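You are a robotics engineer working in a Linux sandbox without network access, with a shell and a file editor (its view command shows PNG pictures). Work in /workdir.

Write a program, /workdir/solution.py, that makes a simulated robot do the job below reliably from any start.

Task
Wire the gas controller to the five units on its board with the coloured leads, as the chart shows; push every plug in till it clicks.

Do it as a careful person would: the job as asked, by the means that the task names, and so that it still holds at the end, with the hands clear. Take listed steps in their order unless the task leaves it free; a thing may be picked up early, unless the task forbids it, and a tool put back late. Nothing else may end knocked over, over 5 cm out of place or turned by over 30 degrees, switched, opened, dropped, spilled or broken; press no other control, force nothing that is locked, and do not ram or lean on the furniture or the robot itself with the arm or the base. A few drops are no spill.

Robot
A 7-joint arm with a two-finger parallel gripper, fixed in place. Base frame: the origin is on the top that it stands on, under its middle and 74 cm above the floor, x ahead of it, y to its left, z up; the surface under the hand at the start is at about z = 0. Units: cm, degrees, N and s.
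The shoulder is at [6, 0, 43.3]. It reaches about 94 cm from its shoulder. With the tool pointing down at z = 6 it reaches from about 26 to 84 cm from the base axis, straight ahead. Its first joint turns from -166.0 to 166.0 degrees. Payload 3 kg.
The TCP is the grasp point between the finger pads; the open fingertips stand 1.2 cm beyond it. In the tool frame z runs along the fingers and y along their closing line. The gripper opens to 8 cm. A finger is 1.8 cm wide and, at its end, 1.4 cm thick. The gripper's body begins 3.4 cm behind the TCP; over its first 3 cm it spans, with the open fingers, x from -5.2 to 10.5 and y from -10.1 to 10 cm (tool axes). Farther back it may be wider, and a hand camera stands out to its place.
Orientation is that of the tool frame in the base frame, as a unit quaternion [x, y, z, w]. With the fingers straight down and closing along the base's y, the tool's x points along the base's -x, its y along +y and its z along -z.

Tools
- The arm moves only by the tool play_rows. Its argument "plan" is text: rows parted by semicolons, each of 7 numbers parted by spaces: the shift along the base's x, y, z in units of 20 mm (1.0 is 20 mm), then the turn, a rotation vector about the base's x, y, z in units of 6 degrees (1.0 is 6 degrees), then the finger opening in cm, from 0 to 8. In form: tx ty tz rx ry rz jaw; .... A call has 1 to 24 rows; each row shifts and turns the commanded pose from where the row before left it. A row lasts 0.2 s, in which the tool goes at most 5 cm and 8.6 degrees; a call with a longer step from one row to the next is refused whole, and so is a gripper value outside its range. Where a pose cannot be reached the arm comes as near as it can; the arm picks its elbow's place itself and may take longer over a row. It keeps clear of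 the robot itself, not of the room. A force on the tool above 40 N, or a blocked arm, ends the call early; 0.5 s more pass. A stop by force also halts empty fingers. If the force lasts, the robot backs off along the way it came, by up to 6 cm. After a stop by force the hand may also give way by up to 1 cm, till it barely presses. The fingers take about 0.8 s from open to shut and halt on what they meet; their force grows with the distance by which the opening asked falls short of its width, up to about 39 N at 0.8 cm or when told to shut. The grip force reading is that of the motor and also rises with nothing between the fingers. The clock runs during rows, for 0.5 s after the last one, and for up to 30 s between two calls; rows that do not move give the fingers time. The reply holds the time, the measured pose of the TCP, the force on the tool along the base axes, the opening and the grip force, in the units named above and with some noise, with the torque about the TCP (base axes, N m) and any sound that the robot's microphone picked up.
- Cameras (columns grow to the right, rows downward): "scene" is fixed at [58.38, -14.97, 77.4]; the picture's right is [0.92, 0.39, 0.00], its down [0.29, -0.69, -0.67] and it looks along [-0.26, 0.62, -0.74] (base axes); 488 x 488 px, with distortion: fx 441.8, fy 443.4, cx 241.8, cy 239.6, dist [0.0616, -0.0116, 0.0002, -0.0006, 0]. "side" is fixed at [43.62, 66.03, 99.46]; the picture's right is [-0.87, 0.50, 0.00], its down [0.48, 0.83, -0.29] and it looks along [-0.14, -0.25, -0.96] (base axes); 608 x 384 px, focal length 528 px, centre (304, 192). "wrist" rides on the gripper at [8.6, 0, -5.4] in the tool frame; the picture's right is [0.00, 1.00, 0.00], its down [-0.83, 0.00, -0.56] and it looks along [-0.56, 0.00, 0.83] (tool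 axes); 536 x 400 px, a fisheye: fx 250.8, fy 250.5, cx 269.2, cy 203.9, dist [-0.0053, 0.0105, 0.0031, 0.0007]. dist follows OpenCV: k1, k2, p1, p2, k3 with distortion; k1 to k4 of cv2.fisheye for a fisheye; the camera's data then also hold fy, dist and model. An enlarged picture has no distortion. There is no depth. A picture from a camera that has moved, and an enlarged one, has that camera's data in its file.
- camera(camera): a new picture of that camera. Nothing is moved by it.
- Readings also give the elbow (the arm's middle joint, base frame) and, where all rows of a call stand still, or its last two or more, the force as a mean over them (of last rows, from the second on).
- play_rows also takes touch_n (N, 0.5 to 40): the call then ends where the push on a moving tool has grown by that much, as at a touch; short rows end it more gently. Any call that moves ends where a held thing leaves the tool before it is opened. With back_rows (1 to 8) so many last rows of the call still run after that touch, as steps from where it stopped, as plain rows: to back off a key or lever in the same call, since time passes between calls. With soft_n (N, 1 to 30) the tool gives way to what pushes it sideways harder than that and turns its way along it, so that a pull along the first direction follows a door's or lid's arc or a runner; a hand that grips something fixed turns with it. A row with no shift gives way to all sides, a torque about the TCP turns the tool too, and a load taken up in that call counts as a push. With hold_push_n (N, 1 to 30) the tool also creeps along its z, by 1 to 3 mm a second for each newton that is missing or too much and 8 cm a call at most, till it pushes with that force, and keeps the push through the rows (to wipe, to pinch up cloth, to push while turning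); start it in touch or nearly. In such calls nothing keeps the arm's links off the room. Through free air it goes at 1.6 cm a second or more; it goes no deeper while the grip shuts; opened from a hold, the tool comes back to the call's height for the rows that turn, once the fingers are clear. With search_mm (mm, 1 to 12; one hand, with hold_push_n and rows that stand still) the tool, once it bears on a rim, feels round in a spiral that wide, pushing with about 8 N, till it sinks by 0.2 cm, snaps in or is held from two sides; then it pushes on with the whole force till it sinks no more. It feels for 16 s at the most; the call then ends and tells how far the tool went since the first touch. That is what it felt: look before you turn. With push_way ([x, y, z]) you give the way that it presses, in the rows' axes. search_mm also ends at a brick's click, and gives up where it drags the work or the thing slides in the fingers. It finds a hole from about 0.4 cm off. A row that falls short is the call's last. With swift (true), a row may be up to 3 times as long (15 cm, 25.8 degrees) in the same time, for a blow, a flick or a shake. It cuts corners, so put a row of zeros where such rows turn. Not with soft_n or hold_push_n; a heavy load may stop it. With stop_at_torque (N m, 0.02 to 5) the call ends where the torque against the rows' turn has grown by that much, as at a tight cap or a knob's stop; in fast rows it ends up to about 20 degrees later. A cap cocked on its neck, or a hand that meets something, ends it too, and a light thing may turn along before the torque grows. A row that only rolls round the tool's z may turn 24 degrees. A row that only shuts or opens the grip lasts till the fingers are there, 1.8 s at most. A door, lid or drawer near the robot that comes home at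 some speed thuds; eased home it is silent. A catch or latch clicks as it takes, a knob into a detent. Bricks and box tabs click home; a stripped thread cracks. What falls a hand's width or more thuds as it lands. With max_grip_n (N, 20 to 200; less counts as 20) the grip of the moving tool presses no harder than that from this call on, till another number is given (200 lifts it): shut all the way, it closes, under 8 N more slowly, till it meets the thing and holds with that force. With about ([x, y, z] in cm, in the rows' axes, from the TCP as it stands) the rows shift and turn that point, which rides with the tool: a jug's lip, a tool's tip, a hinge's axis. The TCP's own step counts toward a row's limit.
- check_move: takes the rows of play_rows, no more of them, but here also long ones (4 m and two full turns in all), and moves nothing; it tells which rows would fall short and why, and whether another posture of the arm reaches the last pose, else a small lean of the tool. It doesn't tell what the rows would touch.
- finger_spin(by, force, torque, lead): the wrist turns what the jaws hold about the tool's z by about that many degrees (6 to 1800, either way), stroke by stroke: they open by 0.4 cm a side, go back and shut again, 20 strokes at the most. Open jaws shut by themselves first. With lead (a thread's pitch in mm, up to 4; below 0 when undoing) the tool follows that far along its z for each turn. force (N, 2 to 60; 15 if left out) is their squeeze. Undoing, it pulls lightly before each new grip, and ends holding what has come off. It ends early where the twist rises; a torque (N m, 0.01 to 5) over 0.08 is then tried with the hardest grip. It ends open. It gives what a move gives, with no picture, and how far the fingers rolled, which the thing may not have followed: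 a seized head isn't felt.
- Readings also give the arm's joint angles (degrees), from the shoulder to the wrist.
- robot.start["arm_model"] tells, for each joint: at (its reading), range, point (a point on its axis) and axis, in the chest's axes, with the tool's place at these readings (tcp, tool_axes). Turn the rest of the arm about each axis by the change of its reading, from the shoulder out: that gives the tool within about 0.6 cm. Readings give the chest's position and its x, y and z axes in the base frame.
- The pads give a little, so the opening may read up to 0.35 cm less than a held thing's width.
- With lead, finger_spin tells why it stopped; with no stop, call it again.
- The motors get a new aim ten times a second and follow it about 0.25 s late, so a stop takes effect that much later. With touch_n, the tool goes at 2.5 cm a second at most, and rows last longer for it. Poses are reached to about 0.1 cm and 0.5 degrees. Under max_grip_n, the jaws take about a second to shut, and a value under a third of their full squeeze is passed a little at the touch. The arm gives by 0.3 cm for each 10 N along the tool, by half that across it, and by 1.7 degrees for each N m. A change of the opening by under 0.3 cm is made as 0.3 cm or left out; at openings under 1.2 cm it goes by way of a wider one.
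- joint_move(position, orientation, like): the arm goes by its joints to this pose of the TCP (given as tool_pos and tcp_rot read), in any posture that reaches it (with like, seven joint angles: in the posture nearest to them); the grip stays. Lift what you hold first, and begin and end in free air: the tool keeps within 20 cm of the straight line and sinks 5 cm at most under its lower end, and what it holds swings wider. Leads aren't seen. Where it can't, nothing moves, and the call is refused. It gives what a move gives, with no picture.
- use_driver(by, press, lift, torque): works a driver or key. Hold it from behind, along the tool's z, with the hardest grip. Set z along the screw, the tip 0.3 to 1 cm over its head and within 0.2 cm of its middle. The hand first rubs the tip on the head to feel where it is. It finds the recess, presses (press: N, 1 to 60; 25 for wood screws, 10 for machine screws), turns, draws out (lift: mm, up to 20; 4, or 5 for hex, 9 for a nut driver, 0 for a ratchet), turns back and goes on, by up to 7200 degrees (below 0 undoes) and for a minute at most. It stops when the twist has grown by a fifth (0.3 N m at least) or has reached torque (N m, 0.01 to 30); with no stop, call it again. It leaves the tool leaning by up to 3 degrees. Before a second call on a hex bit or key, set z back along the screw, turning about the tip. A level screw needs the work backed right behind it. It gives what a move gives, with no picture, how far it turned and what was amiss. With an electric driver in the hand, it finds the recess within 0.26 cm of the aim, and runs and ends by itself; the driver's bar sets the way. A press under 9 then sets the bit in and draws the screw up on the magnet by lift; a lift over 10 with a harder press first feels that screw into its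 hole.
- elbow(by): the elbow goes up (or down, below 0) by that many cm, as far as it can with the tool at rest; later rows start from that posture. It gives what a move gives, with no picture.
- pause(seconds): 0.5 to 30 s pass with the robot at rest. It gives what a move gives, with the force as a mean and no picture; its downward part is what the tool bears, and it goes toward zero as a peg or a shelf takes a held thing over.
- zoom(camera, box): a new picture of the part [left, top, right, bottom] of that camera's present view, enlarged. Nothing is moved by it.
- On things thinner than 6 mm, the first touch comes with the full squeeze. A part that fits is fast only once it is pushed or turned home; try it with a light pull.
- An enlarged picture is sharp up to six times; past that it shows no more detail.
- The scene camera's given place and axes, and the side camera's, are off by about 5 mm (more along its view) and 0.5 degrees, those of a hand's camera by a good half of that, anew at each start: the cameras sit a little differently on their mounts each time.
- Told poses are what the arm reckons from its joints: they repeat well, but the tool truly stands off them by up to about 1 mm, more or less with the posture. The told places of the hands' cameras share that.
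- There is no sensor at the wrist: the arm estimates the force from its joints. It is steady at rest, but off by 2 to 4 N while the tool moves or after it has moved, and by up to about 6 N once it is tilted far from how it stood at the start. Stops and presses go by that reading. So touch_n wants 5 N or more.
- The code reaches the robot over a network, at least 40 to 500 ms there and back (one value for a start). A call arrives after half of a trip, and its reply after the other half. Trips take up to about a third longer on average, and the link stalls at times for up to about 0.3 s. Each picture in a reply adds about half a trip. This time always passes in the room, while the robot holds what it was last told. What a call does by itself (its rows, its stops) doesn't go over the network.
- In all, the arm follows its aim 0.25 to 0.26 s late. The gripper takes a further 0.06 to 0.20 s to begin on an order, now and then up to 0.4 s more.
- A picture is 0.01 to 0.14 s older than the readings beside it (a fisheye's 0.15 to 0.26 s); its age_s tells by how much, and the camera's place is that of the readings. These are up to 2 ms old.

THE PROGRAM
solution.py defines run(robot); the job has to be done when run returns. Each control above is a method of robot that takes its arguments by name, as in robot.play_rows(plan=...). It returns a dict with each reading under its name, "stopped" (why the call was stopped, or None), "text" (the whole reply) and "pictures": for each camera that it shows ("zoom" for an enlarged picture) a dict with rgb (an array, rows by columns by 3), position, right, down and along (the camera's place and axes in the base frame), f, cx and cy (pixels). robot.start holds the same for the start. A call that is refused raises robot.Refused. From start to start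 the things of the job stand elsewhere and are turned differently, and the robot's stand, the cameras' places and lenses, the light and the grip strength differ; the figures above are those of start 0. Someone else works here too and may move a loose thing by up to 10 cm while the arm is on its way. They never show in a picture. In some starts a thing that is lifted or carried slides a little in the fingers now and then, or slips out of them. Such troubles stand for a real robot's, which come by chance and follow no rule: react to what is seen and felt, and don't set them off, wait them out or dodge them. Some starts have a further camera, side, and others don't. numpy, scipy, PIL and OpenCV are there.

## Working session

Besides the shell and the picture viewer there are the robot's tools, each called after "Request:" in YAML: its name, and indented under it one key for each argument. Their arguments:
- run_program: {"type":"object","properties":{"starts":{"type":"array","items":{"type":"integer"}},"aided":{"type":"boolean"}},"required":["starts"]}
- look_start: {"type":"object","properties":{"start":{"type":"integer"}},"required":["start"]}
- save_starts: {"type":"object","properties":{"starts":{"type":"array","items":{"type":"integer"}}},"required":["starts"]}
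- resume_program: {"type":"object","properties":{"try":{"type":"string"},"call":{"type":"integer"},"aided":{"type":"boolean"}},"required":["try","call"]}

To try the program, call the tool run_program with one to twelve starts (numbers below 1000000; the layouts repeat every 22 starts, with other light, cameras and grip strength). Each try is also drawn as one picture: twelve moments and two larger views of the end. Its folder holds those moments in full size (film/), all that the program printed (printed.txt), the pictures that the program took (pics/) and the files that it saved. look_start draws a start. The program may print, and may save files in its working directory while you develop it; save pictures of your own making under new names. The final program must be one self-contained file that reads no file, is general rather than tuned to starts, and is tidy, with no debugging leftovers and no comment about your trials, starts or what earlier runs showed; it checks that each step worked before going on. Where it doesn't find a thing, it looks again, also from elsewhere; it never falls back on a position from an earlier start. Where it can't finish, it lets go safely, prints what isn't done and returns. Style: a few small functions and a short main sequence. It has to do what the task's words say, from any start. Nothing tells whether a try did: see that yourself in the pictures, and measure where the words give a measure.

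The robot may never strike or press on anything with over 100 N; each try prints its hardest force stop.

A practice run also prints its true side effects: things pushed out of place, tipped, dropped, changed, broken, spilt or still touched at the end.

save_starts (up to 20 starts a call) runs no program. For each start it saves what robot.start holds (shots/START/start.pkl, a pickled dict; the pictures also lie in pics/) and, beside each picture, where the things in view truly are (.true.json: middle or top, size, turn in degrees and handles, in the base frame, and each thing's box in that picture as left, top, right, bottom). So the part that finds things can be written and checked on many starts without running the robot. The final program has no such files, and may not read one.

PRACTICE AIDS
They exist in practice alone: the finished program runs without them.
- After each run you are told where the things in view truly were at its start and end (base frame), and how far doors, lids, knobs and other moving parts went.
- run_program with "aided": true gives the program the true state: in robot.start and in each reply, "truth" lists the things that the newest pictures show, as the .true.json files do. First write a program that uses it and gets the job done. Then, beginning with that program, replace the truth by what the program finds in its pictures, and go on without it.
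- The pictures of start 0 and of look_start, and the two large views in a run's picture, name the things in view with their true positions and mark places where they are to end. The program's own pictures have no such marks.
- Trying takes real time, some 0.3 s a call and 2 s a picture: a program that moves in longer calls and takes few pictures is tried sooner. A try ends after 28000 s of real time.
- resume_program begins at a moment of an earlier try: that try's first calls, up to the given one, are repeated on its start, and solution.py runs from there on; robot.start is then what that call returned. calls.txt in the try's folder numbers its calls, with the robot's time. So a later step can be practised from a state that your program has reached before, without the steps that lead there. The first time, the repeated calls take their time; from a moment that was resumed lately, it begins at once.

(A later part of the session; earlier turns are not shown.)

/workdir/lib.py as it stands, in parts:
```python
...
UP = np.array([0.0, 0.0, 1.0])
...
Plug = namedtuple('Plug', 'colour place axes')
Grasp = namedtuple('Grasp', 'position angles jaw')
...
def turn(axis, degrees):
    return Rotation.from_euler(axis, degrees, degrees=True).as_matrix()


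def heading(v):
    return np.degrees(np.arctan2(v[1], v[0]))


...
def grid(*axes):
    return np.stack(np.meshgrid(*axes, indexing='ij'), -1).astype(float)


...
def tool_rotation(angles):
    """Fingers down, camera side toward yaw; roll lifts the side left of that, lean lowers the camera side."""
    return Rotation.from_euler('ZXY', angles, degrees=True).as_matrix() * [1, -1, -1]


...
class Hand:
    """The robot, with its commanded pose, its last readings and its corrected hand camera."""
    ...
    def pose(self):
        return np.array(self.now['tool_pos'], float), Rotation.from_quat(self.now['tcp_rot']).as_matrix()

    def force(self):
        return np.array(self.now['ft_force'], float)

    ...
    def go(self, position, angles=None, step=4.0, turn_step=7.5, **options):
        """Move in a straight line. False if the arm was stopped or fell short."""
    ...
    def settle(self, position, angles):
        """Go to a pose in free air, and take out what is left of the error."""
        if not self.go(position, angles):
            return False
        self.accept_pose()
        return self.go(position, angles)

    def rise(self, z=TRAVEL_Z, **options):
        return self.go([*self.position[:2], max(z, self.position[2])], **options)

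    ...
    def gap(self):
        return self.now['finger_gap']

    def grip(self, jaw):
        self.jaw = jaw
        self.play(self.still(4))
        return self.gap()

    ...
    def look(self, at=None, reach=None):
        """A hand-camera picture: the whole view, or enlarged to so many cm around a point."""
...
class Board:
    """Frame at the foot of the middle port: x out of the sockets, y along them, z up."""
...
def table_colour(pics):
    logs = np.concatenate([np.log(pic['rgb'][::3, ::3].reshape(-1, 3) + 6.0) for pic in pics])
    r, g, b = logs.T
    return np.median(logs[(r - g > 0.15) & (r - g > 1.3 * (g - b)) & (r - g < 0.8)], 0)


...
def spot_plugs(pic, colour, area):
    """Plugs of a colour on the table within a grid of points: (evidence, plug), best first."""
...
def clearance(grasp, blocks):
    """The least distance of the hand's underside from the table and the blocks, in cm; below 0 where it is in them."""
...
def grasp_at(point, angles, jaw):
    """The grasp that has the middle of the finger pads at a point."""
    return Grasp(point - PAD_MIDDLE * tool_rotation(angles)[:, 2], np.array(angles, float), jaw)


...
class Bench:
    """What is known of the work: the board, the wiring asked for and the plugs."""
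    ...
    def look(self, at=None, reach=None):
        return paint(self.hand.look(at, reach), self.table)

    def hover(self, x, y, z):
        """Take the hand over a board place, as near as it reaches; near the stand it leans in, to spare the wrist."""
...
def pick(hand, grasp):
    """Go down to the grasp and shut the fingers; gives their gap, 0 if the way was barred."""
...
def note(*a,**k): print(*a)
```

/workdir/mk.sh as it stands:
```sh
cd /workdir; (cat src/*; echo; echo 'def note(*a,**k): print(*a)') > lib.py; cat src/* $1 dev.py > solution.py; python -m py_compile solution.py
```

Request:
run_program:
  starts: [18]
  aided: true

```text
start 18: the program ran to its end; ended at 267 s after 126 calls; force stops 3, the hardest at 100 N; side effects: none; picture: runs/021_start18/film.png
truly, at the start (base frame, cm): white lead middle [34.6, 41.1, 0.3]; white plug middle [33.6, 17.2, 0.8], turned 178.0 degrees; white plug middle [35.6, 64.9, 0.8], turned -2.0 degrees; green lead middle [45.3, 45.1, 0.3]; green plug middle [43.4, 21.3, 0.8], turned 176.0 degrees; green plug middle [47.1, 68.9, 0.8], turned -4.0 degrees; blue lead middle [23.9, 55.2, 0.7]; blue plug middle [21.7, 31.3, 0.9], turned 94.0 degrees; blue plug middle [25.0, 79.1, 0.9], turned 37.0 degrees; red lead middle [28.2, 48.7, 0.3]; red plug middle [29.2, 24.8, 0.8], turned -178.0 degrees; red plug middle [27.2, 72.6, 0.8], turned 2.0 degrees; yellow lead middle [24.2, 35.0, 0.4]; yellow plug middle [24.4, 11.1, 0.8], turned -177.0 degrees; yellow plug middle [25.7, 58.7, 1.1], turned -7.0 degrees; wiring chart middle [-4.9, 53.8, 13.3], turned 92.0 degrees
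truly, at the end (base frame, cm): white lead middle [34.6, 41.1, 0.3]; white plug middle [33.6, 17.2, 0.8], turned 178.0 degrees; white plug middle [35.6, 64.9, 0.8], turned -2.0 degrees; green lead middle [38.8, 30.1, 0.3]; green plug middle [36.0, 6.4, 0.8], turned -179.0 degrees; green plug middle [44.5, 53.3, 0.8], turned -14.0 degrees; blue lead middle [23.9, 55.2, 0.7]; blue plug middle [21.7, 31.3, 0.9], turned 94.0 degrees; blue plug middle [25.0, 79.1, 0.9], turned 37.0 degrees; red lead middle [28.2, 48.7, 0.3]; red plug middle [29.2, 24.8, 0.8], turned -178.0 degrees; red plug middle [27.2, 72.6, 0.8], turned 2.0 degrees; yellow lead middle [24.2, 35.0, 0.4]; yellow plug middle [24.4, 11.1, 0.8], turned -177.0 degrees; yellow plug middle [25.7, 58.7, 1.1], turned -7.0 degrees
```

```bash
cd /workdir && cat runs/021_start18/notes.txt | cut -c1-220
```

```text
6 start [43.4, 21.3, 0.8] [0.0, 1.6] head -96
14    ! row 13: the force on the tool passed its limit at 40 N (the readings are from a [-1.2, -0.4, 2.1] [36.   7.   2.7]
16   gap 1.71 1.71 z 2.67 [-1.2 -0.4  2.1] [([35.3, 6.6, 1.6], [0.5, 2.8])] [  44.   44.  -26.  137.   41.   47. -110.]
21 roll 36 speed 0.6 [36.1, 6.5, 0.8] [0.0, 1.6] head -92
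29    ! row 13: the force on the tool passed its limit at 100 N (the readings are from  [-3.5, -1.4, 9.5] [35.9  7.1  2.6]
31   gap 1.71 1.71 z 2.6 [-3.5 -1.4  9.5] [([35.2, 6.6, 1.5], [0.3, 2.7])] [  41.   42.  -23.  138.   38.   45. -108.]
36 roll 36 speed 0.6 [35.6, 6.5, 0.8] [0.0, 1.6] head -92
44    ! row 11: the force on the tool passed its limit at 47 N (the readings are from a [-0.8, -0.3, 2.3] [35.9  6.9  3.5]
46   gap 1.71 1.71 z 3.54 [-0.8 -0.3  2.3] [([35.1, 6.7, 2.6], [1.4, 3.8])] [  37.   42.  -22.  135.   32.   52. -105.]
51 roll 41 speed 0.6 [35.8, 6.4, 0.8] [0.0, 1.6] head -91
59    ! row 14: TOUCH [-0.8, -2.6, 3.1] [36.1  6.9  2.5]
61   gap 1.71 1.71 z 2.46 [-0.8 -2.6  3.1] [([35.4, 6.6, 1.5], [0.3, 2.6])] [  46.   45.  -27.  138.   43.   46. -112.]
66 roll 36 speed 1.2 [36.9, 6.5, 0.8] [0.0, 1.6] head -91
74    ! row 9: TOUCH [-1.3, -0.7, 1.6] [36.   7.   4.3]
76   gap 1.71 1.71 z 4.34 [-1.3 -0.7  1.6] [([35.1, 6.6, 3.5], [2.3, 4.7])] [  39.   44.  -24.  132.   31.   60. -105.]
81 roll 46 speed 0.6 [35.3, 6.3, 0.8] [0.0, 1.6] head -97
89    ! row 14: TOUCH [-1.6, -1.6, 2.5] [36.   7.   2.3]
91   gap 1.73 1.71 z 2.27 [-1.6 -1.6  2.5] [([35.4, 6.6, 1.2], [0.0, 2.4])] [  36.   41.  -18.  140.   36.   38. -107.]
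96 roll 32 speed 0.6 [36.3, 6.5, 0.8] [0.0, 1.6] head -92
104    ! row 11: TOUCH [-1.7, -1.9, 3.0] [36.   7.   3.5]
106   gap 1.71 1.71 z 3.48 [-1.7 -1.9  3. ] [([35.2, 6.7, 2.5], [1.3, 3.8])] [  40.   43.  -23.  135.   34.   52. -106.]
111 roll 41 speed 1.2 [37.2, 6.5, 0.8] [0.0, 1.6] head -89
119    ! row 11: TOUCH [-1.3, -1.1, 3.1] [36.   7.   3.6]
121   gap 1.71 1.71 z 3.56 [-1.3 -1.1  3.1] [([35.2, 6.7, 2.6], [1.4, 3.8])] [  37.   42.  -21.  135.   31.   51. -104.]
126 roll 41 speed 0.6 [36.0, 6.4, 0.8] [0.0, 1.6] head -91
```

```bash
cd /workdir && cat > xr.py <<'EOF'

def resumed(robot):
    robot.start={**robot.start,'pictures':robot.camera(camera='wrist')['pictures'],'arm_model':{'point':[[6,0,0]],'range':[[-209,119]]*7}}
    return Hand(robot)
def tell(robot,tag,name,near):
    robot.camera(camera='wrist'); T=[t for t in robot.log[-1][2]['truth'] if t['name']==name+' plug']
    t=min(T,key=lambda t:np.linalg.norm(t['centre']-near)); note(tag,t['centre'],t['foot_top_z'],t['tilt'])
EOF
cat xr.py > x3.py; cat >> x3.py <<'EOF'
def run(robot):
    hand=resumed(robot); hand.jaw=0; T=lambda tag: tell(robot,tag,'red',hand.position)
    T('held'); p=hand.position.copy(); yaw,_,lean=hand.angles
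    hand.go(p+4*UP); r=28; way=turn('z',yaw)[:,1]; hand.go(hand.position,(yaw,-r,lean))
    z=0.2+1.2*np.cos(np.radians(r))+2.4*np.sin(np.radians(r))+.9*abs(np.sin(np.radians(lean)))
    hand.go([*p[:2],z+1]); hand.settle(hand.position,hand.angles); hand.go([*p[:2],z],step=.25,touch_n=8); T('low'); note(hand.pose()[0],hand.force())
    hand.grip(2.0); T('open'); note(hand.gap(),hand.force())
    for k in range(2): hand.go(hand.position+.45*way+.14*UP,step=.2); T('push')
    hand.go(hand.position+1.2*way,step=.3); T('on'); hand.go(hand.position+4*UP); T('up')
EOF
sh mk.sh x3.py
```

```text
(no output)
```

Request:
resume_program:
  try: "013_start20"
  call: 92
  aided: true

```text
start 20: the program ran to its end; ended at 172 s after 19 calls; force stops 0; side effects: none; picture: runs/022_start20/film.png
truly, at the start (base frame, cm): white lead middle [40.0, -31.5, 0.3]; white plug middle [16.1, -29.9, 0.8], turned 86.0 degrees; white plug middle [63.8, -33.0, 0.8], turned -93.0 degrees; green lead middle [54.5, -39.8, 0.4]; green plug middle [30.6, -39.9, 0.8], turned 86.0 degrees; green plug middle [78.3, -38.4, 0.8], turned -86.0 degrees; blue lead middle [44.1, -29.4, 0.7]; blue plug middle [21.9, -24.8, 0.8], turned 90.0 degrees; blue plug middle [65.1, -28.1, 0.9], turned -57.0 degrees; red lead middle [51.6, -25.5, 0.4]; red plug middle [28.2, -23.0, 0.8], turned 70.0 degrees; red plug middle [75.4, -25.7, 0.8], turned -92.0 degrees; yellow lead middle [36.8, -40.4, 0.3]; yellow plug middle [13.2, -43.6, 0.8], turned 98.0 degrees; yellow plug middle [60.5, -37.3, 0.8], turned -82.0 degrees
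truly, at the end (base frame, cm): white lead middle [40.0, -31.5, 0.3]; white plug middle [16.1, -29.9, 0.8], turned 86.0 degrees; white plug middle [63.8, -33.0, 0.8], turned -93.0 degrees; green lead middle [54.5, -39.8, 0.4]; green plug middle [30.6, -39.9, 0.8], turned 86.0 degrees; green plug middle [78.3, -38.4, 0.8], turned -86.0 degrees; blue lead middle [45.4, -27.6, 0.5]; blue plug middle [21.9, -24.4, 0.8], turned 89.0 degrees; blue plug middle [68.8, -28.4, 0.8], turned -81.0 degrees; red lead middle [53.1, -28.1, 1.7]; red plug middle [45.0, -21.2, 3.5], turned -2.0 degrees; red plug middle [70.7, -34.1, 1.0], turned 132.0 degrees; yellow lead middle [36.8, -40.4, 0.3]; yellow plug middle [13.2, -43.6, 0.8], turned 98.0 degrees; yellow plug middle [60.5, -37.3, 0.8], turned -82.0 degrees; wiring chart middle [49.2, 4.2, 13.3], turned 3.0 degrees
```

```bash
cd /workdir && cat runs/022_start20/notes.txt | cut -c1-220
```

```text
2 held [71.1, -33.7, 0.9] [0.0, 1.9] 88
9 low [71.5, -33.3, 1.6] [0.4, 2.8] 88
9 [ 70.65 -33.32   2.52] [1.7 0.9 2. ]
11 open [71.6, -33.3, 1.1] [-0.2, 2.3] 81
11 2.04 [1.7 0.9 2.5]
13 push [71.2, -33.6, 1.1] [-0.2, 2.3] 82
15 push [70.9, -33.9, 1.1] [-0.2, 2.3] 82
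17 on [70.7, -34.1, 1.0] [0.0, 1.9] 87
19 up [70.7, -34.1, 1.0] [0.0, 1.9] 87
```

```bash
cd /workdir && cat xr.py > x3.py; cat >> x3.py <<'EOF'
def run(robot):
    hand=Hand(robot); board=Board((20,45,0),0)
    hand.go([36,55,22],(0,0,0)); table=table_colour([hand.look()]); bench=Bench(hand,board,table,{})
    where=np.array([35.6,65,.8])
    def locate(tag):
        nonlocal where
        hand.jaw=8; hand.rise(); bench.hover(where[0]-22,where[1]-45,14)
        pic=bench.look(); T=[t for t in robot.log[-1][2]['truth'] if t['name']=='white plug']
        t=min(T,key=lambda t:np.linalg.norm(t['centre']-where)); c=np.array(t['centre'])
        area=[*c[:2],0.8]+grid(*[np.arange(-4,4,0.2)]*2,[0])[:,:,0]
        p=spot_plugs(pic,'white',area)[0][1]; where=c-.33*p.axes[:,0]
        note(tag,t['centre'],t['foot_top_z'],'head %.0f'%heading(p.axes[:,0]))
        return Plug('white',where,turn('z',heading(p.axes[:,0])))
    def stand(p,rel,lean,roll,jaw):
        nonlocal where
        g=grasp_at(p.place-.6*p.axes[:,0]+.6*UP,(heading(-p.axes[:,0]),0,rel),3)
        gap=pick(hand,g); hand.go(hand.position+7*UP); a=(180,-roll,-lean); hand.go([36,60,9],a)
        z=max(.5-clearance(Grasp(np.zeros(3),a,jaw),[(50,50,0,1,1,1)]),3.4)
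        hand.go([36,60,z],step=.8); tell(robot,'  held %.2f z %.1f'%(gap,z),'white',hand.position); note('  ',hand.force(),np.round(hand.now['joint angles']))
        hand.grip(jaw); tell(robot,'  open','white',hand.position)
        hand.go(hand.position-4*tool_rotation(hand.angles)[:,2],step=1); where=np.array([36,60,.8])
    p=locate('start')
    for v in ((21,62,14,7),(21,62,14,7),(21,55,20,7),(21,69,8,7),(21,62,0,7),(8,70,14,7)):
        stand(p,*v); p=locate(str(v))
EOF
sh mk.sh x3.py
```

```text
(no output)
```

Request:
run_program:
  starts: [18]
  aided: true

```text
start 18: the program ran to its end; ended at 175 s after 96 calls; force stops 0; side effects: none; picture: runs/023_start18/film.png
truly, at the start (base frame, cm): white lead middle [34.6, 41.1, 0.3]; white plug middle [33.6, 17.2, 0.8], turned 178.0 degrees; white plug middle [35.6, 64.9, 0.8], turned -2.0 degrees; green lead middle [45.3, 45.1, 0.3]; green plug middle [43.4, 21.3, 0.8], turned 176.0 degrees; green plug middle [47.1, 68.9, 0.8], turned -4.0 degrees; blue lead middle [23.9, 55.2, 0.7]; blue plug middle [21.7, 31.3, 0.9], turned 94.0 degrees; blue plug middle [25.0, 79.1, 0.9], turned 37.0 degrees; red lead middle [28.2, 48.7, 0.3]; red plug middle [29.2, 24.8, 0.8], turned -178.0 degrees; red plug middle [27.2, 72.6, 0.8], turned 2.0 degrees; yellow lead middle [24.2, 35.0, 0.4]; yellow plug middle [24.4, 11.1, 0.8], turned -177.0 degrees; yellow plug middle [25.7, 58.7, 1.1], turned -7.0 degrees; wiring chart middle [-4.9, 53.8, 13.3], turned 92.0 degrees
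truly, at the end (base frame, cm): white lead middle [28.0, 43.5, 0.6]; white plug middle [32.9, 21.1, 0.8], turned -164.0 degrees; white plug middle [36.2, 62.1, 0.9], turned -75.0 degrees; green lead middle [45.3, 45.1, 0.3]; green plug middle [43.4, 21.3, 0.8], turned 176.0 degrees; green plug middle [47.1, 68.9, 0.8], turned -4.0 degrees; blue lead middle [23.9, 55.2, 0.7]; blue plug middle [21.7, 31.3, 0.9], turned 94.0 degrees; blue plug middle [25.0, 79.1, 0.9], turned 37.0 degrees; red lead middle [28.2, 48.7, 0.3]; red plug middle [29.2, 24.8, 0.8], turned -177.0 degrees; red plug middle [27.2, 72.6, 0.8], turned 2.0 degrees; yellow lead middle [24.2, 35.0, 0.4]; yellow plug middle [24.4, 11.1, 0.8], turned -177.0 degrees; yellow plug middle [25.7, 58.7, 1.1], turned -7.0 degrees; wiring chart middle [-4.9, 53.8, 13.3], turned 92.0 degrees
```

```bash
cd /workdir && cat runs/023_start18/notes.txt | cut -c1-220
```

```text
6 start [35.6, 64.9, 0.8] [0.0, 1.6] head 90
14    ! w 5 (row 5: the arm is stretched; short by 0.5 cm and 0.0 degrees) [-1.5, -1.9, 2.5] [35.8 60.   5.6]
15   held 1.71 z 4.3 [34.9, 60.3, 4.4] [1.9, 6.8] 16
15    [-1.5 -1.9  2.5] [ 47.  94.   6.  26.  43. 100.  32.]
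17   open [33.9, 63.7, 0.9] [-0.1, 1.8] 87
18    ! w 2 (row 2: the arm is stretched; short by 0.9 cm and 0.0 degrees) [-1.6, -2.2, 2.5] [36.4 59.6  6. ]
20    ! w 2 (row 2: the arm is stretched; short by 0.1 cm and 3.0 degrees) [-2.5, -2.7, 1.5] [36.2 59.6 12.1]
21 (21, 62, 14, 7) [33.9, 63.7, 0.9] [-0.1, 1.8] head 38
29    ! w 5 (row 5: the arm is stretched; short by 0.3 cm and 0.0 degrees) [-1.8, -2.5, 2.1] [36.  60.   5.4]
30   held 1.73 z 4.3 [35.0, 60.3, 4.2] [1.8, 6.6] 15
30    [-1.8 -2.5  2.1] [44. 95. 20. 28. 29. 97. 34.]
32   open [33.9, 63.7, 0.9] [-0.1, 1.8] 86
33    ! w 2 (row 2: joint 2 at its end (1 is at the shoulder); short by 0.9 cm and 0.0 degrees) [-2.6, -2.2, 2.3] [36.6 59.6  5.7]
35    ! w 2 (row 2: the arm is stretched; short by 0.1 cm and 3.0 degrees) [-0.3, -3.2, 2.3] [36.4 59.5 12.1]
36 (21, 62, 14, 7) [33.9, 63.7, 0.9] [-0.1, 1.8] head 35
45   held 1.71 z 4.2 [35.1, 60.4, 2.9] [0.4, 5.4] 23
45    [-1.6 -2.   3.2] [44. 79. 12. 56. 37. 80. 20.]
47   open [35.3, 62.0, 0.9] [-0.1, 1.8] 86
50    ! w 4 (row 4: the arm is stretched; short by 0.2 cm and 6.0 degrees) [-0.8, -2.7, 2.2] [38.6 59.2 12.2]
51 (21, 55, 20, 7) [35.3, 62.0, 0.9] [-0.1, 1.8] head 22
58    ! w 13 (row 13: the arm is stretched; short by 0.2 cm and 6.0 degrees) [-2.3, -4.1, 1.4] [35.7 59.9  9. ]
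59    ! w 2 (row 2: the arm is stretched; short by 0.7 cm and 0.0 degrees) [-2.6, -2.8, 3.1] [35.7 59.7  8.3]
60   held 1.73 z 4.7 [34.7, 59.9, 7.0] [4.7, 9.4] 8
60    [-2.6 -2.8  3.1] [ 44.  92.  20.  28.  26. 102.  41.]
62   open [35.1, 62.6, 0.9] [-0.1, 1.9] 85
63    ! w 1 (row 1: the arm is stretched; short by 0.5 cm and 0.0 degrees) [-2.5, -3.5, 1.0] [35.9 59.5  8.4]
65    ! w 2 (row 2: the arm is stretched; short by 0.1 cm and 6.0 degrees) [-2.4, -2.8, 2.8] [35.9 59.3 12.1]
66 (21, 69, 8, 7) [35.1, 62.6, 0.9] [-0.1, 1.9] head 21
73    ! w 12 (row 12: the arm is stretched; short by 0.2 cm and 5.0 degrees) [-0.6, -2.3, 1.8] [35.8 59.9  8.9]
74    ! w 2 (row 2: the arm is stretched; short by 0.8 cm and 0.0 degrees) [-0.6, -2.2, 1.6] [35.8 59.8  8.2]
75   held 1.73 z 3.7 [34.9, 59.8, 6.9] [4.6, 9.2] 7
75    [-0.6 -2.2  1.6] [ 46.  90.  17.  28.  25. 101.  47.]
77   open [34.5, 63.5, 0.9] [-0.1, 1.9] 84
78    ! w 1 (row 1: the arm is stretched; short by 0.4 cm and 0.0 degrees) [-3.2, -1.9, -0.6] [36.  59.7  8.4]
80    ! w 2 (row 2: the arm is stretched; short by 0.1 cm and 6.0 degrees) [-3.3, -4.4, 3.4] [35.9 59.5 12. ]
81 (21, 62, 0, 7) [34.5, 63.5, 0.9] [-0.1, 1.9] head 24
88    ! w 12 (row 12: the arm is stretched; short by 0.3 cm and 6.0 degrees) [-3.2, -3.0, 1.2] [35.8 60.1  9. ]
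89    ! w 2 (row 2: the arm is stretched; short by 0.7 cm and 0.0 degrees) [-2.0, -4.2, 3.1] [35.7 59.9  8.4]
90   held 1.71 z 5.0 [34.9, 60.2, 7.2] [4.7, 9.7] 19
90    [-2.  -4.2  3.1] [ 39.  95.  36.  28.  12. 100.  39.]
92   open [36.2, 62.1, 0.9] [-0.1, 1.9] 84
93    ! w 1 (row 1: the arm is stretched; short by 0.7 cm and 0.0 degrees) [-0.9, -2.6, 3.6] [36.  59.8  8.6]
95    ! w 2 (row 2: the arm is stretched; short by 0.1 cm and 6.0 degrees) [-2.0, -3.3, 3.1] [35.7 59.6 12.1]
96 (8, 70, 14, 7) [36.2, 62.1, 0.9] [-0.1, 1.9] head 13
```

```bash
cd /workdir && cat mk.sh && wc -l src/* && cat src/00_head.py src/10_geo.py src/20_hand.py
```

```text
cd /workdir; (cat src/*; echo; echo 'def note(*a,**k): print(*a)') > lib.py; cat src/* $1 dev.py > solution.py; python -m py_compile solution.py
   27 src/00_head.py
   40 src/10_geo.py
  138 src/20_hand.py
   31 src/30_area.py
   70 src/35_board.py
  122 src/40_plugs.py
   41 src/45_chart.py
   62 src/50_room.py
  146 src/55_look.py
  201 src/60_act.py
   47 src/70_main.py
  925 total
"""Wire the gas controller to its five units as the chart shows.

Lengths are in cm and angles in degrees. A pose is a pair (position, rotation matrix).
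"""
import itertools
from collections import Counter, namedtuple

import cv2
import numpy as np
from scipy import ndimage
from scipy.optimize import least_squares, linear_sum_assignment
from scipy.spatial.transform import Rotation

UP = np.array([0.0, 0.0, 1.0])
BOARD_TOP, UNIT_TOP = 1.2, 5.2
CAMERA_AXES = ('right', 'down', 'along')
SOCKET_Z, SOCKET_SIZE, PORT_PITCH = 3.4, np.array([1.29, 0.9]), 3.2
BODY, NOSE, BOOT = ((0, 0, 0), (1.4, 0.9, 0.8)), ((1.93, 0, 0), (0.53, 0.6, 0.4)), ((-2.9, 0, 0), (1.5, 0.4, 0.4))
COLOURS = ('green', 'white', 'red', 'blue', 'yellow')
ON_TABLE, ANYWHERE, IN_FINGERS = (1, 1, 0.1, 3, 3, 20), (1, 1, 1, 15, 15, 20), (0.4, 0.1, 0.25, 0.5, 1.5, 0.5)
FITTING_TOPS = (5.6, 6.1, 7.0, 6.4, 7.6)
SOCKET_VIEWS = ((6, 0, 11, 0, 10), (6, -22, 11, 0, 10), (7, -12, 13, -40, 0), (7, 12, 13, 35, 0), (6, 23, 11, 0, 10), (0, 0, 16, 0, -10))
HOME_DEPTH, PAD_MIDDLE, TRAVEL_Z, LEAD_LENGTH = 1.45, 0.5, 12.0, 45.0
FLAT_GAP, SIDE_GAP = 1.72, 1.52

Plug = namedtuple('Plug', 'colour place axes')
Grasp = namedtuple('Grasp', 'position angles jaw')


# ---------------------------------------------------------------- geometry

def turn(axis, degrees):
    return Rotation.from_euler(axis, degrees, degrees=True).as_matrix()


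def heading(v):
    return np.degrees(np.arctan2(v[1], v[0]))


def wrap(degrees):
    return (degrees + 180.0) % 360.0 - 180.0


def grid(*axes):
    return np.stack(np.meshgrid(*axes, indexing='ij'), -1).astype(float)


def project(pic, points):
    """Pixels (column, row) of base-frame points in a picture."""
    c = (np.asarray(points, float) - pic['position']) @ np.array([pic['right'], pic['down'], pic['along']]).T
    if pic.get('model') == 'fisheye':
        r = np.hypot(c[..., 0], c[..., 1]) + 1e-9
        t = np.arctan2(r, c[..., 2])
        scale = t * np.polyval([*pic['dist'][::-1], 1], t * t) / r
    else:
        scale = 1 / np.maximum(c[..., 2], 1e-3)
        if pic.get('model'):
            r2 = np.minimum((c[..., 0] ** 2 + c[..., 1] ** 2) * scale ** 2, 1.0)
            scale = scale * (1 + pic['dist'][0] * r2 + pic['dist'][1] * r2 ** 2)
    return c[..., :2] * scale[..., None] * [pic['f'], pic.get('fy', pic['f'])] + [pic['cx'], pic['cy']]


def sample(pic, points, image=None):
    """What the picture shows at a 2-D array of points; zero outside it."""
    uv = np.clip(project(pic, points), -9, 9999).astype(np.float32)
    image = pic['rgb'] if image is None else image
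    return cv2.remap(image.astype(np.float32), uv[..., 0], uv[..., 1], cv2.INTER_LINEAR)


# ---------------------------------------------------------------- the hand

def tool_rotation(angles):
    """Fingers down, camera side toward yaw; roll lifts the side left of that, lean lowers the camera side."""
    return Rotation.from_euler('ZXY', angles, degrees=True).as_matrix() * [1, -1, -1]


def tool_angles(rotation):
    return Rotation.from_matrix(rotation * [1, -1, -1]).as_euler('ZXY', degrees=True)


class Hand:
    """The robot, with its commanded pose, its last readings and its corrected hand camera."""

    def __init__(self, robot):
        self.robot, self.now, self.jaw, self.snaps = robot, robot.start, 8.0, 0
        self.lens = robot.start['pictures']['wrist']
        position, rotation = self.pose()
        self.mount = rotation.T @ (self.lens['position'] - position)
        self.mount_axes = np.array([self.lens[k] for k in CAMERA_AXES]) @ rotation
        self.mount_error = np.zeros(6)
        self.shoulder = np.array(robot.start['arm_model']['point'][0])
        self.wrist_middle = np.mean(robot.start['arm_model']['range'][6])
        self.accept_pose()

    def pose(self):
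        return np.array(self.now['tool_pos'], float), Rotation.from_quat(self.now['tcp_rot']).as_matrix()

    def force(self):
        return np.array(self.now['ft_force'], float)

    def accept_pose(self):
        self.position, rotation = self.pose()
        self.angles = tool_angles(rotation)

    def bearing(self, position):
        return heading(position - self.shoulder)

    def wrist_angle(self, position, yaw, near=0.0):
        """How far the last joint stands from the middle of its range at a pose, if the arm isn't twisted."""
        return near + wrap(self.bearing(position) - yaw + 180 - self.wrist_middle - near)

    def rows(self, poses, step, turn_step):
        """Rows that lead through the poses (position, angles), and the angles that they end at."""
        rows, here, now = [], self.position, self.angles
        wrist = self.wrist_angle(here, now[0], self.now['joint angles'][6] - self.wrist_middle)
        for position, angles in poses:
            position, angles = np.array(position, float), np.array(angles, float)
            swing = wrap(angles[0] - now[0])
            wrist += wrap(self.bearing(position) - self.bearing(here)) - swing
            long_way = 360 * np.sign(wrist) * (abs(wrist) > 195 and abs(swing) > 10)
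            wrist, angles[0] = wrist - long_way, now[0] + swing + long_way
            n = int(np.ceil(max(1, np.linalg.norm(position - here) / step, np.linalg.norm(angles - now) / turn_step)))
            path = [tool_rotation(a) for a in np.linspace(now, angles, n + 1)]
            rows += [self.row((position - here) / n, Rotation.from_matrix(b @ a.T).as_rotvec(degrees=True))
                     for a, b in zip(path, path[1:])]
            here, now = position, angles
        return rows, now

    def row(self, shift=(0, 0, 0), twist=(0, 0, 0)):
        return ' '.join('%.4f' % v for v in [*np.divide(shift, 2), *np.divide(twist, 6), self.jaw])

    def still(self, count):
        return [self.row()] * count

    def play(self, rows, **options):
        self.now = self.robot.play_rows(plan='; '.join(rows), **options)
        self.snaps += 'snap' in self.now['text']
        return not self.now['stopped'] and 'out of reach' not in self.now['text']

    def can_reach(self, *poses):
        return 'fall short' not in self.robot.check_move(plan='; '.join(self.rows(poses, 30, 30)[0]))['text']

    def go(self, position, angles=None, step=4.0, turn_step=7.5, **options):
        """Move in a straight line. False if the arm was stopped or fell short."""
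        position = np.array(position, float)
        rows, angles = self.rows([(position, self.angles if angles is None else angles)], step, turn_step)
        rows += self.still(2)
        if not all(self.play(part, **options) for part in np.array_split(rows, -(-len(rows) // 24))):
            self.accept_pose()
            return False
        self.position, self.angles = position, angles
        return True

    def settle(self, position, angles):
        """Go to a pose in free air, and take out what is left of the error."""
        if not self.go(position, angles):
            return False
        self.accept_pose()
        return self.go(position, angles)

    def rise(self, z=TRAVEL_Z, **options):
        return self.go([*self.position[:2], max(z, self.position[2])], **options)

    def untwist(self, position, angles):
        """Bring the arm back to its plain posture if it has wound itself up; the pose must be in free air."""
        if max(abs(self.now['joint angles'][k]) for k in (2, 4)) > 85:
            note('untwist', np.round(self.now['joint angles']))
            self.rise(position[2])
            like = [self.bearing(position), 0, 0, 125, 0, 45, self.wrist_middle + self.wrist_angle(position, angles[0])]
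            orientation = Rotation.from_matrix(tool_rotation(angles)).as_quat()
            self.now = self.robot.joint_move(position=position.tolist(), orientation=orientation.tolist(), like=[*map(float, like)])
            self.accept_pose()
            note('   ->', np.round(self.now['joint angles']))

    def gap(self):
        return self.now['finger_gap']

    def grip(self, jaw):
        self.jaw = jaw
        self.play(self.still(4))
        return self.gap()

    def camera_at(self, pose, error):
        shifted = Rotation.from_rotvec(error[3:], degrees=True).apply(self.mount_axes) @ pose[1].T
        return dict(zip(CAMERA_AXES, shifted), position=pose[0] + pose[1] @ (self.mount + error[:3]))

    def corrected(self, pic, error=None):
        """The picture with the camera's place put right by the measured error of its mount."""
        error = self.mount_error if error is None else error
        told, rotation = pic['told'], pic['pose'][1]
        twist = Rotation.from_rotvec(rotation @ error[3:], degrees=True)
        axes = {k: twist.apply(told[k]) for k in CAMERA_AXES}
        return {**pic, **axes, 'position': told['position'] + rotation @ error[:3]}

    def look(self, at=None, reach=None):
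        """A hand-camera picture: the whole view, or enlarged to so many cm around a point."""
        if at is None:
            pic = self.robot.camera(camera='wrist')['pictures']['wrist']
        else:
            view = {**self.lens, **self.camera_at(self.pose(), self.mount_error)}
            half = float(np.clip(view['f'] * np.arctan(reach / np.linalg.norm(at - view['position'])), 45, 150))
            middle = np.clip(project(view, at), half, np.array(view['rgb'].shape[1::-1]) - half)
            box = [int(v) for v in (*(middle - half), *(middle + half))]
            pic = self.robot.zoom(camera='wrist', box=box)['pictures']['zoom']
        return self.corrected({**pic, 'told': pic, 'pose': self.pose()})
```

```bash
cd /workdir && cat src/30_area.py src/35_board.py src/40_plugs.py
```

```text
def board_guesses(pics):
    """Likely poses of the board, best first, from its outline and colours in the fixed cameras."""
    span, near = np.arange(-100.0, 101), grid(np.arange(-40, 41), np.arange(-40, 41))
    maps = np.zeros((4, len(span), len(span)), np.float32)
    for pic in pics:
        r, g, b = np.log(cv2.blur(pic['rgb'], (3, 3)) + 8.0).transpose(2, 0, 1)
        red = (r - g > 0.2) & (r - g > 1.3 * (g - b))
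        if not red.any():
            continue
        wood = (g - b > 0.35) & (r - g > 0.18) & ~red
        grey, light = (abs(r - g) < 0.2) & (abs(g - b) < 0.3), g - np.median(g[red])
        for k, (mask, z) in enumerate([(red, 0), (wood, BOARD_TOP), (grey & (light > 0.2), UNIT_TOP), (light < -0.2, UNIT_TOP)]):
            maps[k] += sample(pic, grid(span, span, [z])[:, :, 0], mask)
    guesses = []
    for yaw in range(-180, 180, 4):
        u, v = (near @ turn('z', yaw)[:2, :2]).transpose(2, 0, 1)
        board = (u > -10) & (u < 0) & (abs(v - 2) < 32)
        front = (u > 1) & (u < 20) & (abs(v - 2) < 34)
        box = board & (u > -8) & (abs(v) < 8)
        units = board & (u > -4) & (abs(v) > 12)
        kernels = [front / front.sum() - board / board.sum(), 2 * board / board.sum(), box / box.sum(), units / units.sum()]
        score = sum(cv2.filter2D(m, -1, k, borderType=cv2.BORDER_CONSTANT) for m, k in zip(maps, kernels))
        i, j = np.unravel_index(score.argmax(), score.shape)
        guesses.append((score[i, j], np.array([span[i], span[j], 0.0]), yaw))
    best = []
    for _, origin, yaw in sorted(guesses, key=lambda g: -g[0]):
        if all(np.linalg.norm(origin - o) > 12 or abs(wrap(yaw - y)) > 20 for o, y in best):
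            best.append((origin, yaw))
    return best[:3]


class Board:
    """Frame at the foot of the middle port: x out of the sockets, y along them, z up."""

    def __init__(self, origin, yaw):
        self.origin, self.yaw, self.axes = np.array(origin, float), yaw, turn('z', yaw)
        self.ports, self.units = [], []

    def to_base(self, points):
        return self.origin + np.asarray(points, float) @ self.axes.T

    def from_base(self, points):
        return (points - self.origin) @ self.axes

    def socket(self, y):
        return self.to_base([0, y, SOCKET_Z])


def socket_pixels(pic, board):
    """Pixels and rough board places of the socket-sized dark rectangles with a pale border."""
    cell = 0.03
    middle = board.from_base(pic['position'] + 20 * pic['along'])[1]
    face = board.to_base(grid([0], np.arange(middle - 18, middle + 18, cell), np.arange(-1, 9, cell))[0])
    grey = cv2.GaussianBlur(sample(pic, face).mean(2), (0, 0), 1.5)
    dark = grey < 0.55 * ndimage.maximum_filter(grey, int(1.5 / cell))
    labels, _ = ndimage.label(ndimage.binary_opening(dark, iterations=2))
    found = []
    for k, box in enumerate(ndimage.find_objects(labels), 1):
        blob = ndimage.binary_fill_holes(labels[box] == k)
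        spread = np.argwhere(blob).std(0) * cell * 12 ** 0.5
        if np.abs(np.log(spread / SOCKET_SIZE + 1e-6)).max() > 0.25 or blob.sum() * cell ** 2 < 0.97 * spread.prod():
            continue
        point = face[box][blob].mean(0)
        ray = point - pic['position']
        found.append((project(pic, point), board.from_base(point + ray * (SOCKET_Z - point[2]) / ray[2])))
    return found


def fit_board(hand, pics, board):
    """Fit the row of sockets and the hand camera's mounting error to the pictures. None if they don't show it."""
    seen = [(pic, pixel, place) for pic in pics for pixel, place in socket_pixels(hand.corrected(pic), board)]
    seen = sorted((s for s in seen if abs(s[2][0]) < 4), key=lambda s: s[2][1])
    if len(seen) < 10:
        return None
    places = np.array([s[2] for s in seen])
    which = np.r_[0, np.cumsum(np.diff(places[:, 1]) > 1.6)]
    if which[-1] != 9:
        return None

    def moved(p):
        return Board(board.to_base([p[6], 0, 0]), board.yaw + p[7])

    def misfit(p):
        errors = [(project(hand.corrected(pic, p[:6]), moved(p).socket(p[8 + k])) - pixel) * 20 / pic['f'] / 0.04
                  for (pic, pixel, _), k in zip(seen, which)]
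        return np.r_[np.ravel(errors), p[:3] / 0.25, p[3:6] / 0.25]

    fit = least_squares(misfit, np.r_[np.zeros(8), [places[which == k, 1].mean() for k in range(10)]], loss='soft_l1')
    row = fit.x[8:]
    first = np.argmin([row[k + 4] - row[k] for k in range(6)])
    if abs(row[first + 4] - row[first] - 4 * PORT_PITCH) > 0.4 or np.median(abs(fit.fun)) > 2:
        return None
    hand.mount_error = fit.x[:6]
    ports = row[first:first + 5]
    board = Board(moved(fit.x).to_base([0, ports.mean(), 0]), board.yaw + fit.x[7])
    board.ports = list(PORT_PITCH * np.arange(-2, 3))
    board.units = [y - ports.mean() for y in row if y not in ports]
    board.dbg = fit, np.bincount(which)
    return board


# ---------------------------------------------------------------- the leads

def table_colour(pics):
    logs = np.concatenate([np.log(pic['rgb'][::3, ::3].reshape(-1, 3) + 6.0) for pic in pics])
    r, g, b = logs.T
    return np.median(logs[(r - g > 0.15) & (r - g > 1.3 * (g - b)) & (r - g < 0.8)], 0)


def paint(pic, table):
    """Add maps to the picture: how much each pixel looks like each colour, like any lead and like black (0 to 1)."""
    r, g, b = (np.log(cv2.GaussianBlur(pic['rgb'].astype(np.float32), (0, 0), 0.5 + pic['f'] / 2000) + 6) - table).transpose(2, 0, 1)
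    warm, sallow, light = r - g, g - b, (r + g + b) / 3
    tests = {'green': [(-warm - 0.35) / 0.4, (sallow + 0.2) / 0.25],
             'blue': [(-warm - 0.2) / 0.35, (-sallow - 0.2) / 0.3],
             'red': [(warm - 0.15) / 0.35, (0.6 - sallow) / 0.3],
             'yellow': [(sallow - 0.35) / 0.35, (warm + 0.6) / 0.2],
             'white': [(-warm - 0.06) / 0.18, (light + 0.35) / 0.7, (warm + 0.6) / 0.15, (0.35 - abs(sallow)) / 0.15],
             'black': [(-light - 0.1) / 0.4, (-warm - 0.02) / 0.15, (warm + 0.6) / 0.15, (0.4 - abs(sallow)) / 0.15]}
    maps = {name: np.clip(np.min(t, 0), 0, 1).astype(np.float32) for name, t in tests.items()}
    return {**pic, **maps, 'lead': np.max([maps[colour] for colour in COLOURS], 0)}


def hidden(eye, points, box):
    """Whether a box (middle, half sizes) lies between the eye and each point."""
    with np.errstate(divide='ignore', invalid='ignore'):
        cuts = np.array([(np.add(box[0], sign * np.array(box[1])) - eye) / (points - eye) for sign in (-1, 1)])
    enter, leave = cuts.min(0).max(-1), cuts.max(0).min(-1)
    return (enter < leave) & (enter < 1) & (leave > 0)


def outline(pic, pose, part, rounding, others):
    """Visible points on the outline of a part of the plug, and the outward directions there."""
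    corners = grid(*[(-h, h) for h in np.array(part[1]) - rounding]).reshape(-1, 3)
    eye = (pic['position'] - pose[0]) @ pose[1]
    pixels = project(pic, pose[0] + (corners + part[0]) @ pose[1].T).astype(np.float32)
    ring = corners[cv2.convexHull(pixels, returnPoints=False).ravel()]
    points, normals = [], []
    for a, b in zip(ring, np.roll(ring, 1, 0)):
        out = np.cross(b - a, a + part[0] - eye)
        out *= np.sign(out @ a) / np.linalg.norm(out)
        for t in np.linspace(0.04, 0.96, int(3 + 6 * np.linalg.norm(b - a))):
            points.append(part[0] + a + t * (b - a) + rounding * out)
            normals.append(out)
    points, normals = np.array(points), np.array(normals)
    free = ~np.any([hidden(eye, points, (c, np.add(half, 0.06))) for c, half in others], 0)
    return points[free], normals[free]


def find_edges(pic, colour, pose, reach):
    """For each outline point: it, its outward direction, the nearest edge in the picture and that edge's strength."""
    steps, found = np.linspace(-reach, reach, 41), []
    for name, part, rounding, others in ((colour, BODY, 0.12, [NOSE, BOOT]), ('black', NOSE, 0.05, [BODY])):
        points, normals = outline(pic, pose, part, rounding, others)
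        if len(points):
            normals = normals @ pose[1].T
            rays = (pose[0] + points @ pose[1].T)[:, None] + steps[:, None] * normals[:, None]
            drop = -ndimage.gaussian_filter1d(sample(pic, rays, pic[name]), 1 + 0.6 / reach, order=1, mode='nearest')
            best = (drop * np.exp(-(steps / reach) ** 2)).argmax(1)
            strength = np.clip(np.maximum(drop, 0).sum(1) * 2, 0, 1) * (abs(steps[best]) < 0.9 * reach)
            found.append((points, normals, rays[np.arange(len(best)), best], strength))
    return found


def fit_plug(pics, colour, pose, slack):
    """The plug's pose from its outline, and the share of the outline that fits.

    slack: the likely shifts along and turns about the plug's own axes (x is toward its nose).
    """
    def moved(p):
        shift, twist = np.split(p * slack, 2)
        return pose[0] + pose[1] @ shift, pose[1] @ Rotation.from_rotvec(twist, degrees=True).as_matrix()

    def gaps(p):
        place, axes = moved(p)
        return ((place + points @ axes.T - edges) * normals).sum(1)

    def misfit(p):
        d, scale = gaps(p) * strength, reach / 4
        return np.r_[np.sign(d) * np.sqrt(np.log1p((d / scale) ** 2)) * scale / 0.08, p]

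    p = np.zeros(6)
    for reach in (0.6, 0.45, 0.3, 0.2, 0.13):
        found = [part for pic in pics for part in find_edges(pic, colour, moved(p), reach)]
        points, normals, edges, strength = (np.concatenate(x) for x in zip(*found))
        p = least_squares(misfit, p, method='lm').x
    fit_plug.dbg = points, normals, gaps(p), strength
    return moved(p), np.mean((strength > 0.5) & (abs(gaps(p)) < 0.08))


def plug_evidence(pic, colour, places, yaws):
    """How well a plug lying at each place with its nose toward each yaw explains the picture."""
    def seen(name, *axes):
        spots = grid(*axes).reshape(-1, 3)
        points = places[:, None, None] + np.array([spots @ turn('z', yaw).T for yaw in yaws])
        return sample(pic, points.reshape(-1, len(spots), 3), pic[name]).reshape(len(places), len(yaws), -1)

    own, any_lead = (seen(name, [-1.1, -0.4, 0.4, 1.1], [-0.7, 0, 0.7], [0.75, 0]).mean(2) for name in (colour, 'lead'))
    body = own + np.minimum(0.7 * (any_lead - own), 0.3)
    beside = seen(colour, [-1, 0, 1], [-1.3, 1.3], [-0.4, 0.6]).mean(2)
    ends = seen('black', [-1.8, 1.7, 2.1], [-0.2, 0.2], [0.3]).mean(2) + seen('black', [2.0], [-0.45, 0.45], [0.3]).mean(2)
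    cord = seen(colour, [-2.6, -3.2], np.arange(-0.6, 0.7, 0.2), [-0.1])
    ahead = seen(colour, [2.6, 3.2], np.arange(-0.6, 0.7, 0.2), [-0.1])
    return body * (2 - beside + 0.5 * ends + 0.5 * (cord.max(2) - ahead.max(2))) / 2.5


def spot_plugs(pic, colour, area):
    """Plugs of a colour on the table within a grid of points: (evidence, plug), best first."""
    cell = np.linalg.norm(area[0, 1] - area[0, 0])
    small, wide = (ndimage.uniform_filter(sample(pic, area, pic[colour]), int(size / cell) | 1) for size in (1.7, 5))
    fill = ndimage.gaussian_filter(small - wide, 0.4 / cell)
    peaks = np.argwhere((fill == ndimage.maximum_filter(fill, int(2.5 / cell))) & (fill > 0.25))
    yaws, found = np.arange(0, 360, 10), []
    for peak in sorted(map(tuple, peaks), key=lambda peak: -fill[peak])[:6]:
        places = area[peak] + grid(*[np.arange(-0.6, 0.7, 0.2)] * 2, [0]).reshape(-1, 3)
        score = plug_evidence(pic, colour, places, yaws)
        i, j = np.unravel_index(score.argmax(), score.shape)
        if score[i, j] > 0.5:
            pose, match = fit_plug([pic], colour, (places[i], turn('z', yaws[j])), ON_TABLE)
            found.append((score[i, j] * match, Plug(colour, *pose)))
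    return sorted(found, key=lambda f: -f[0])
```

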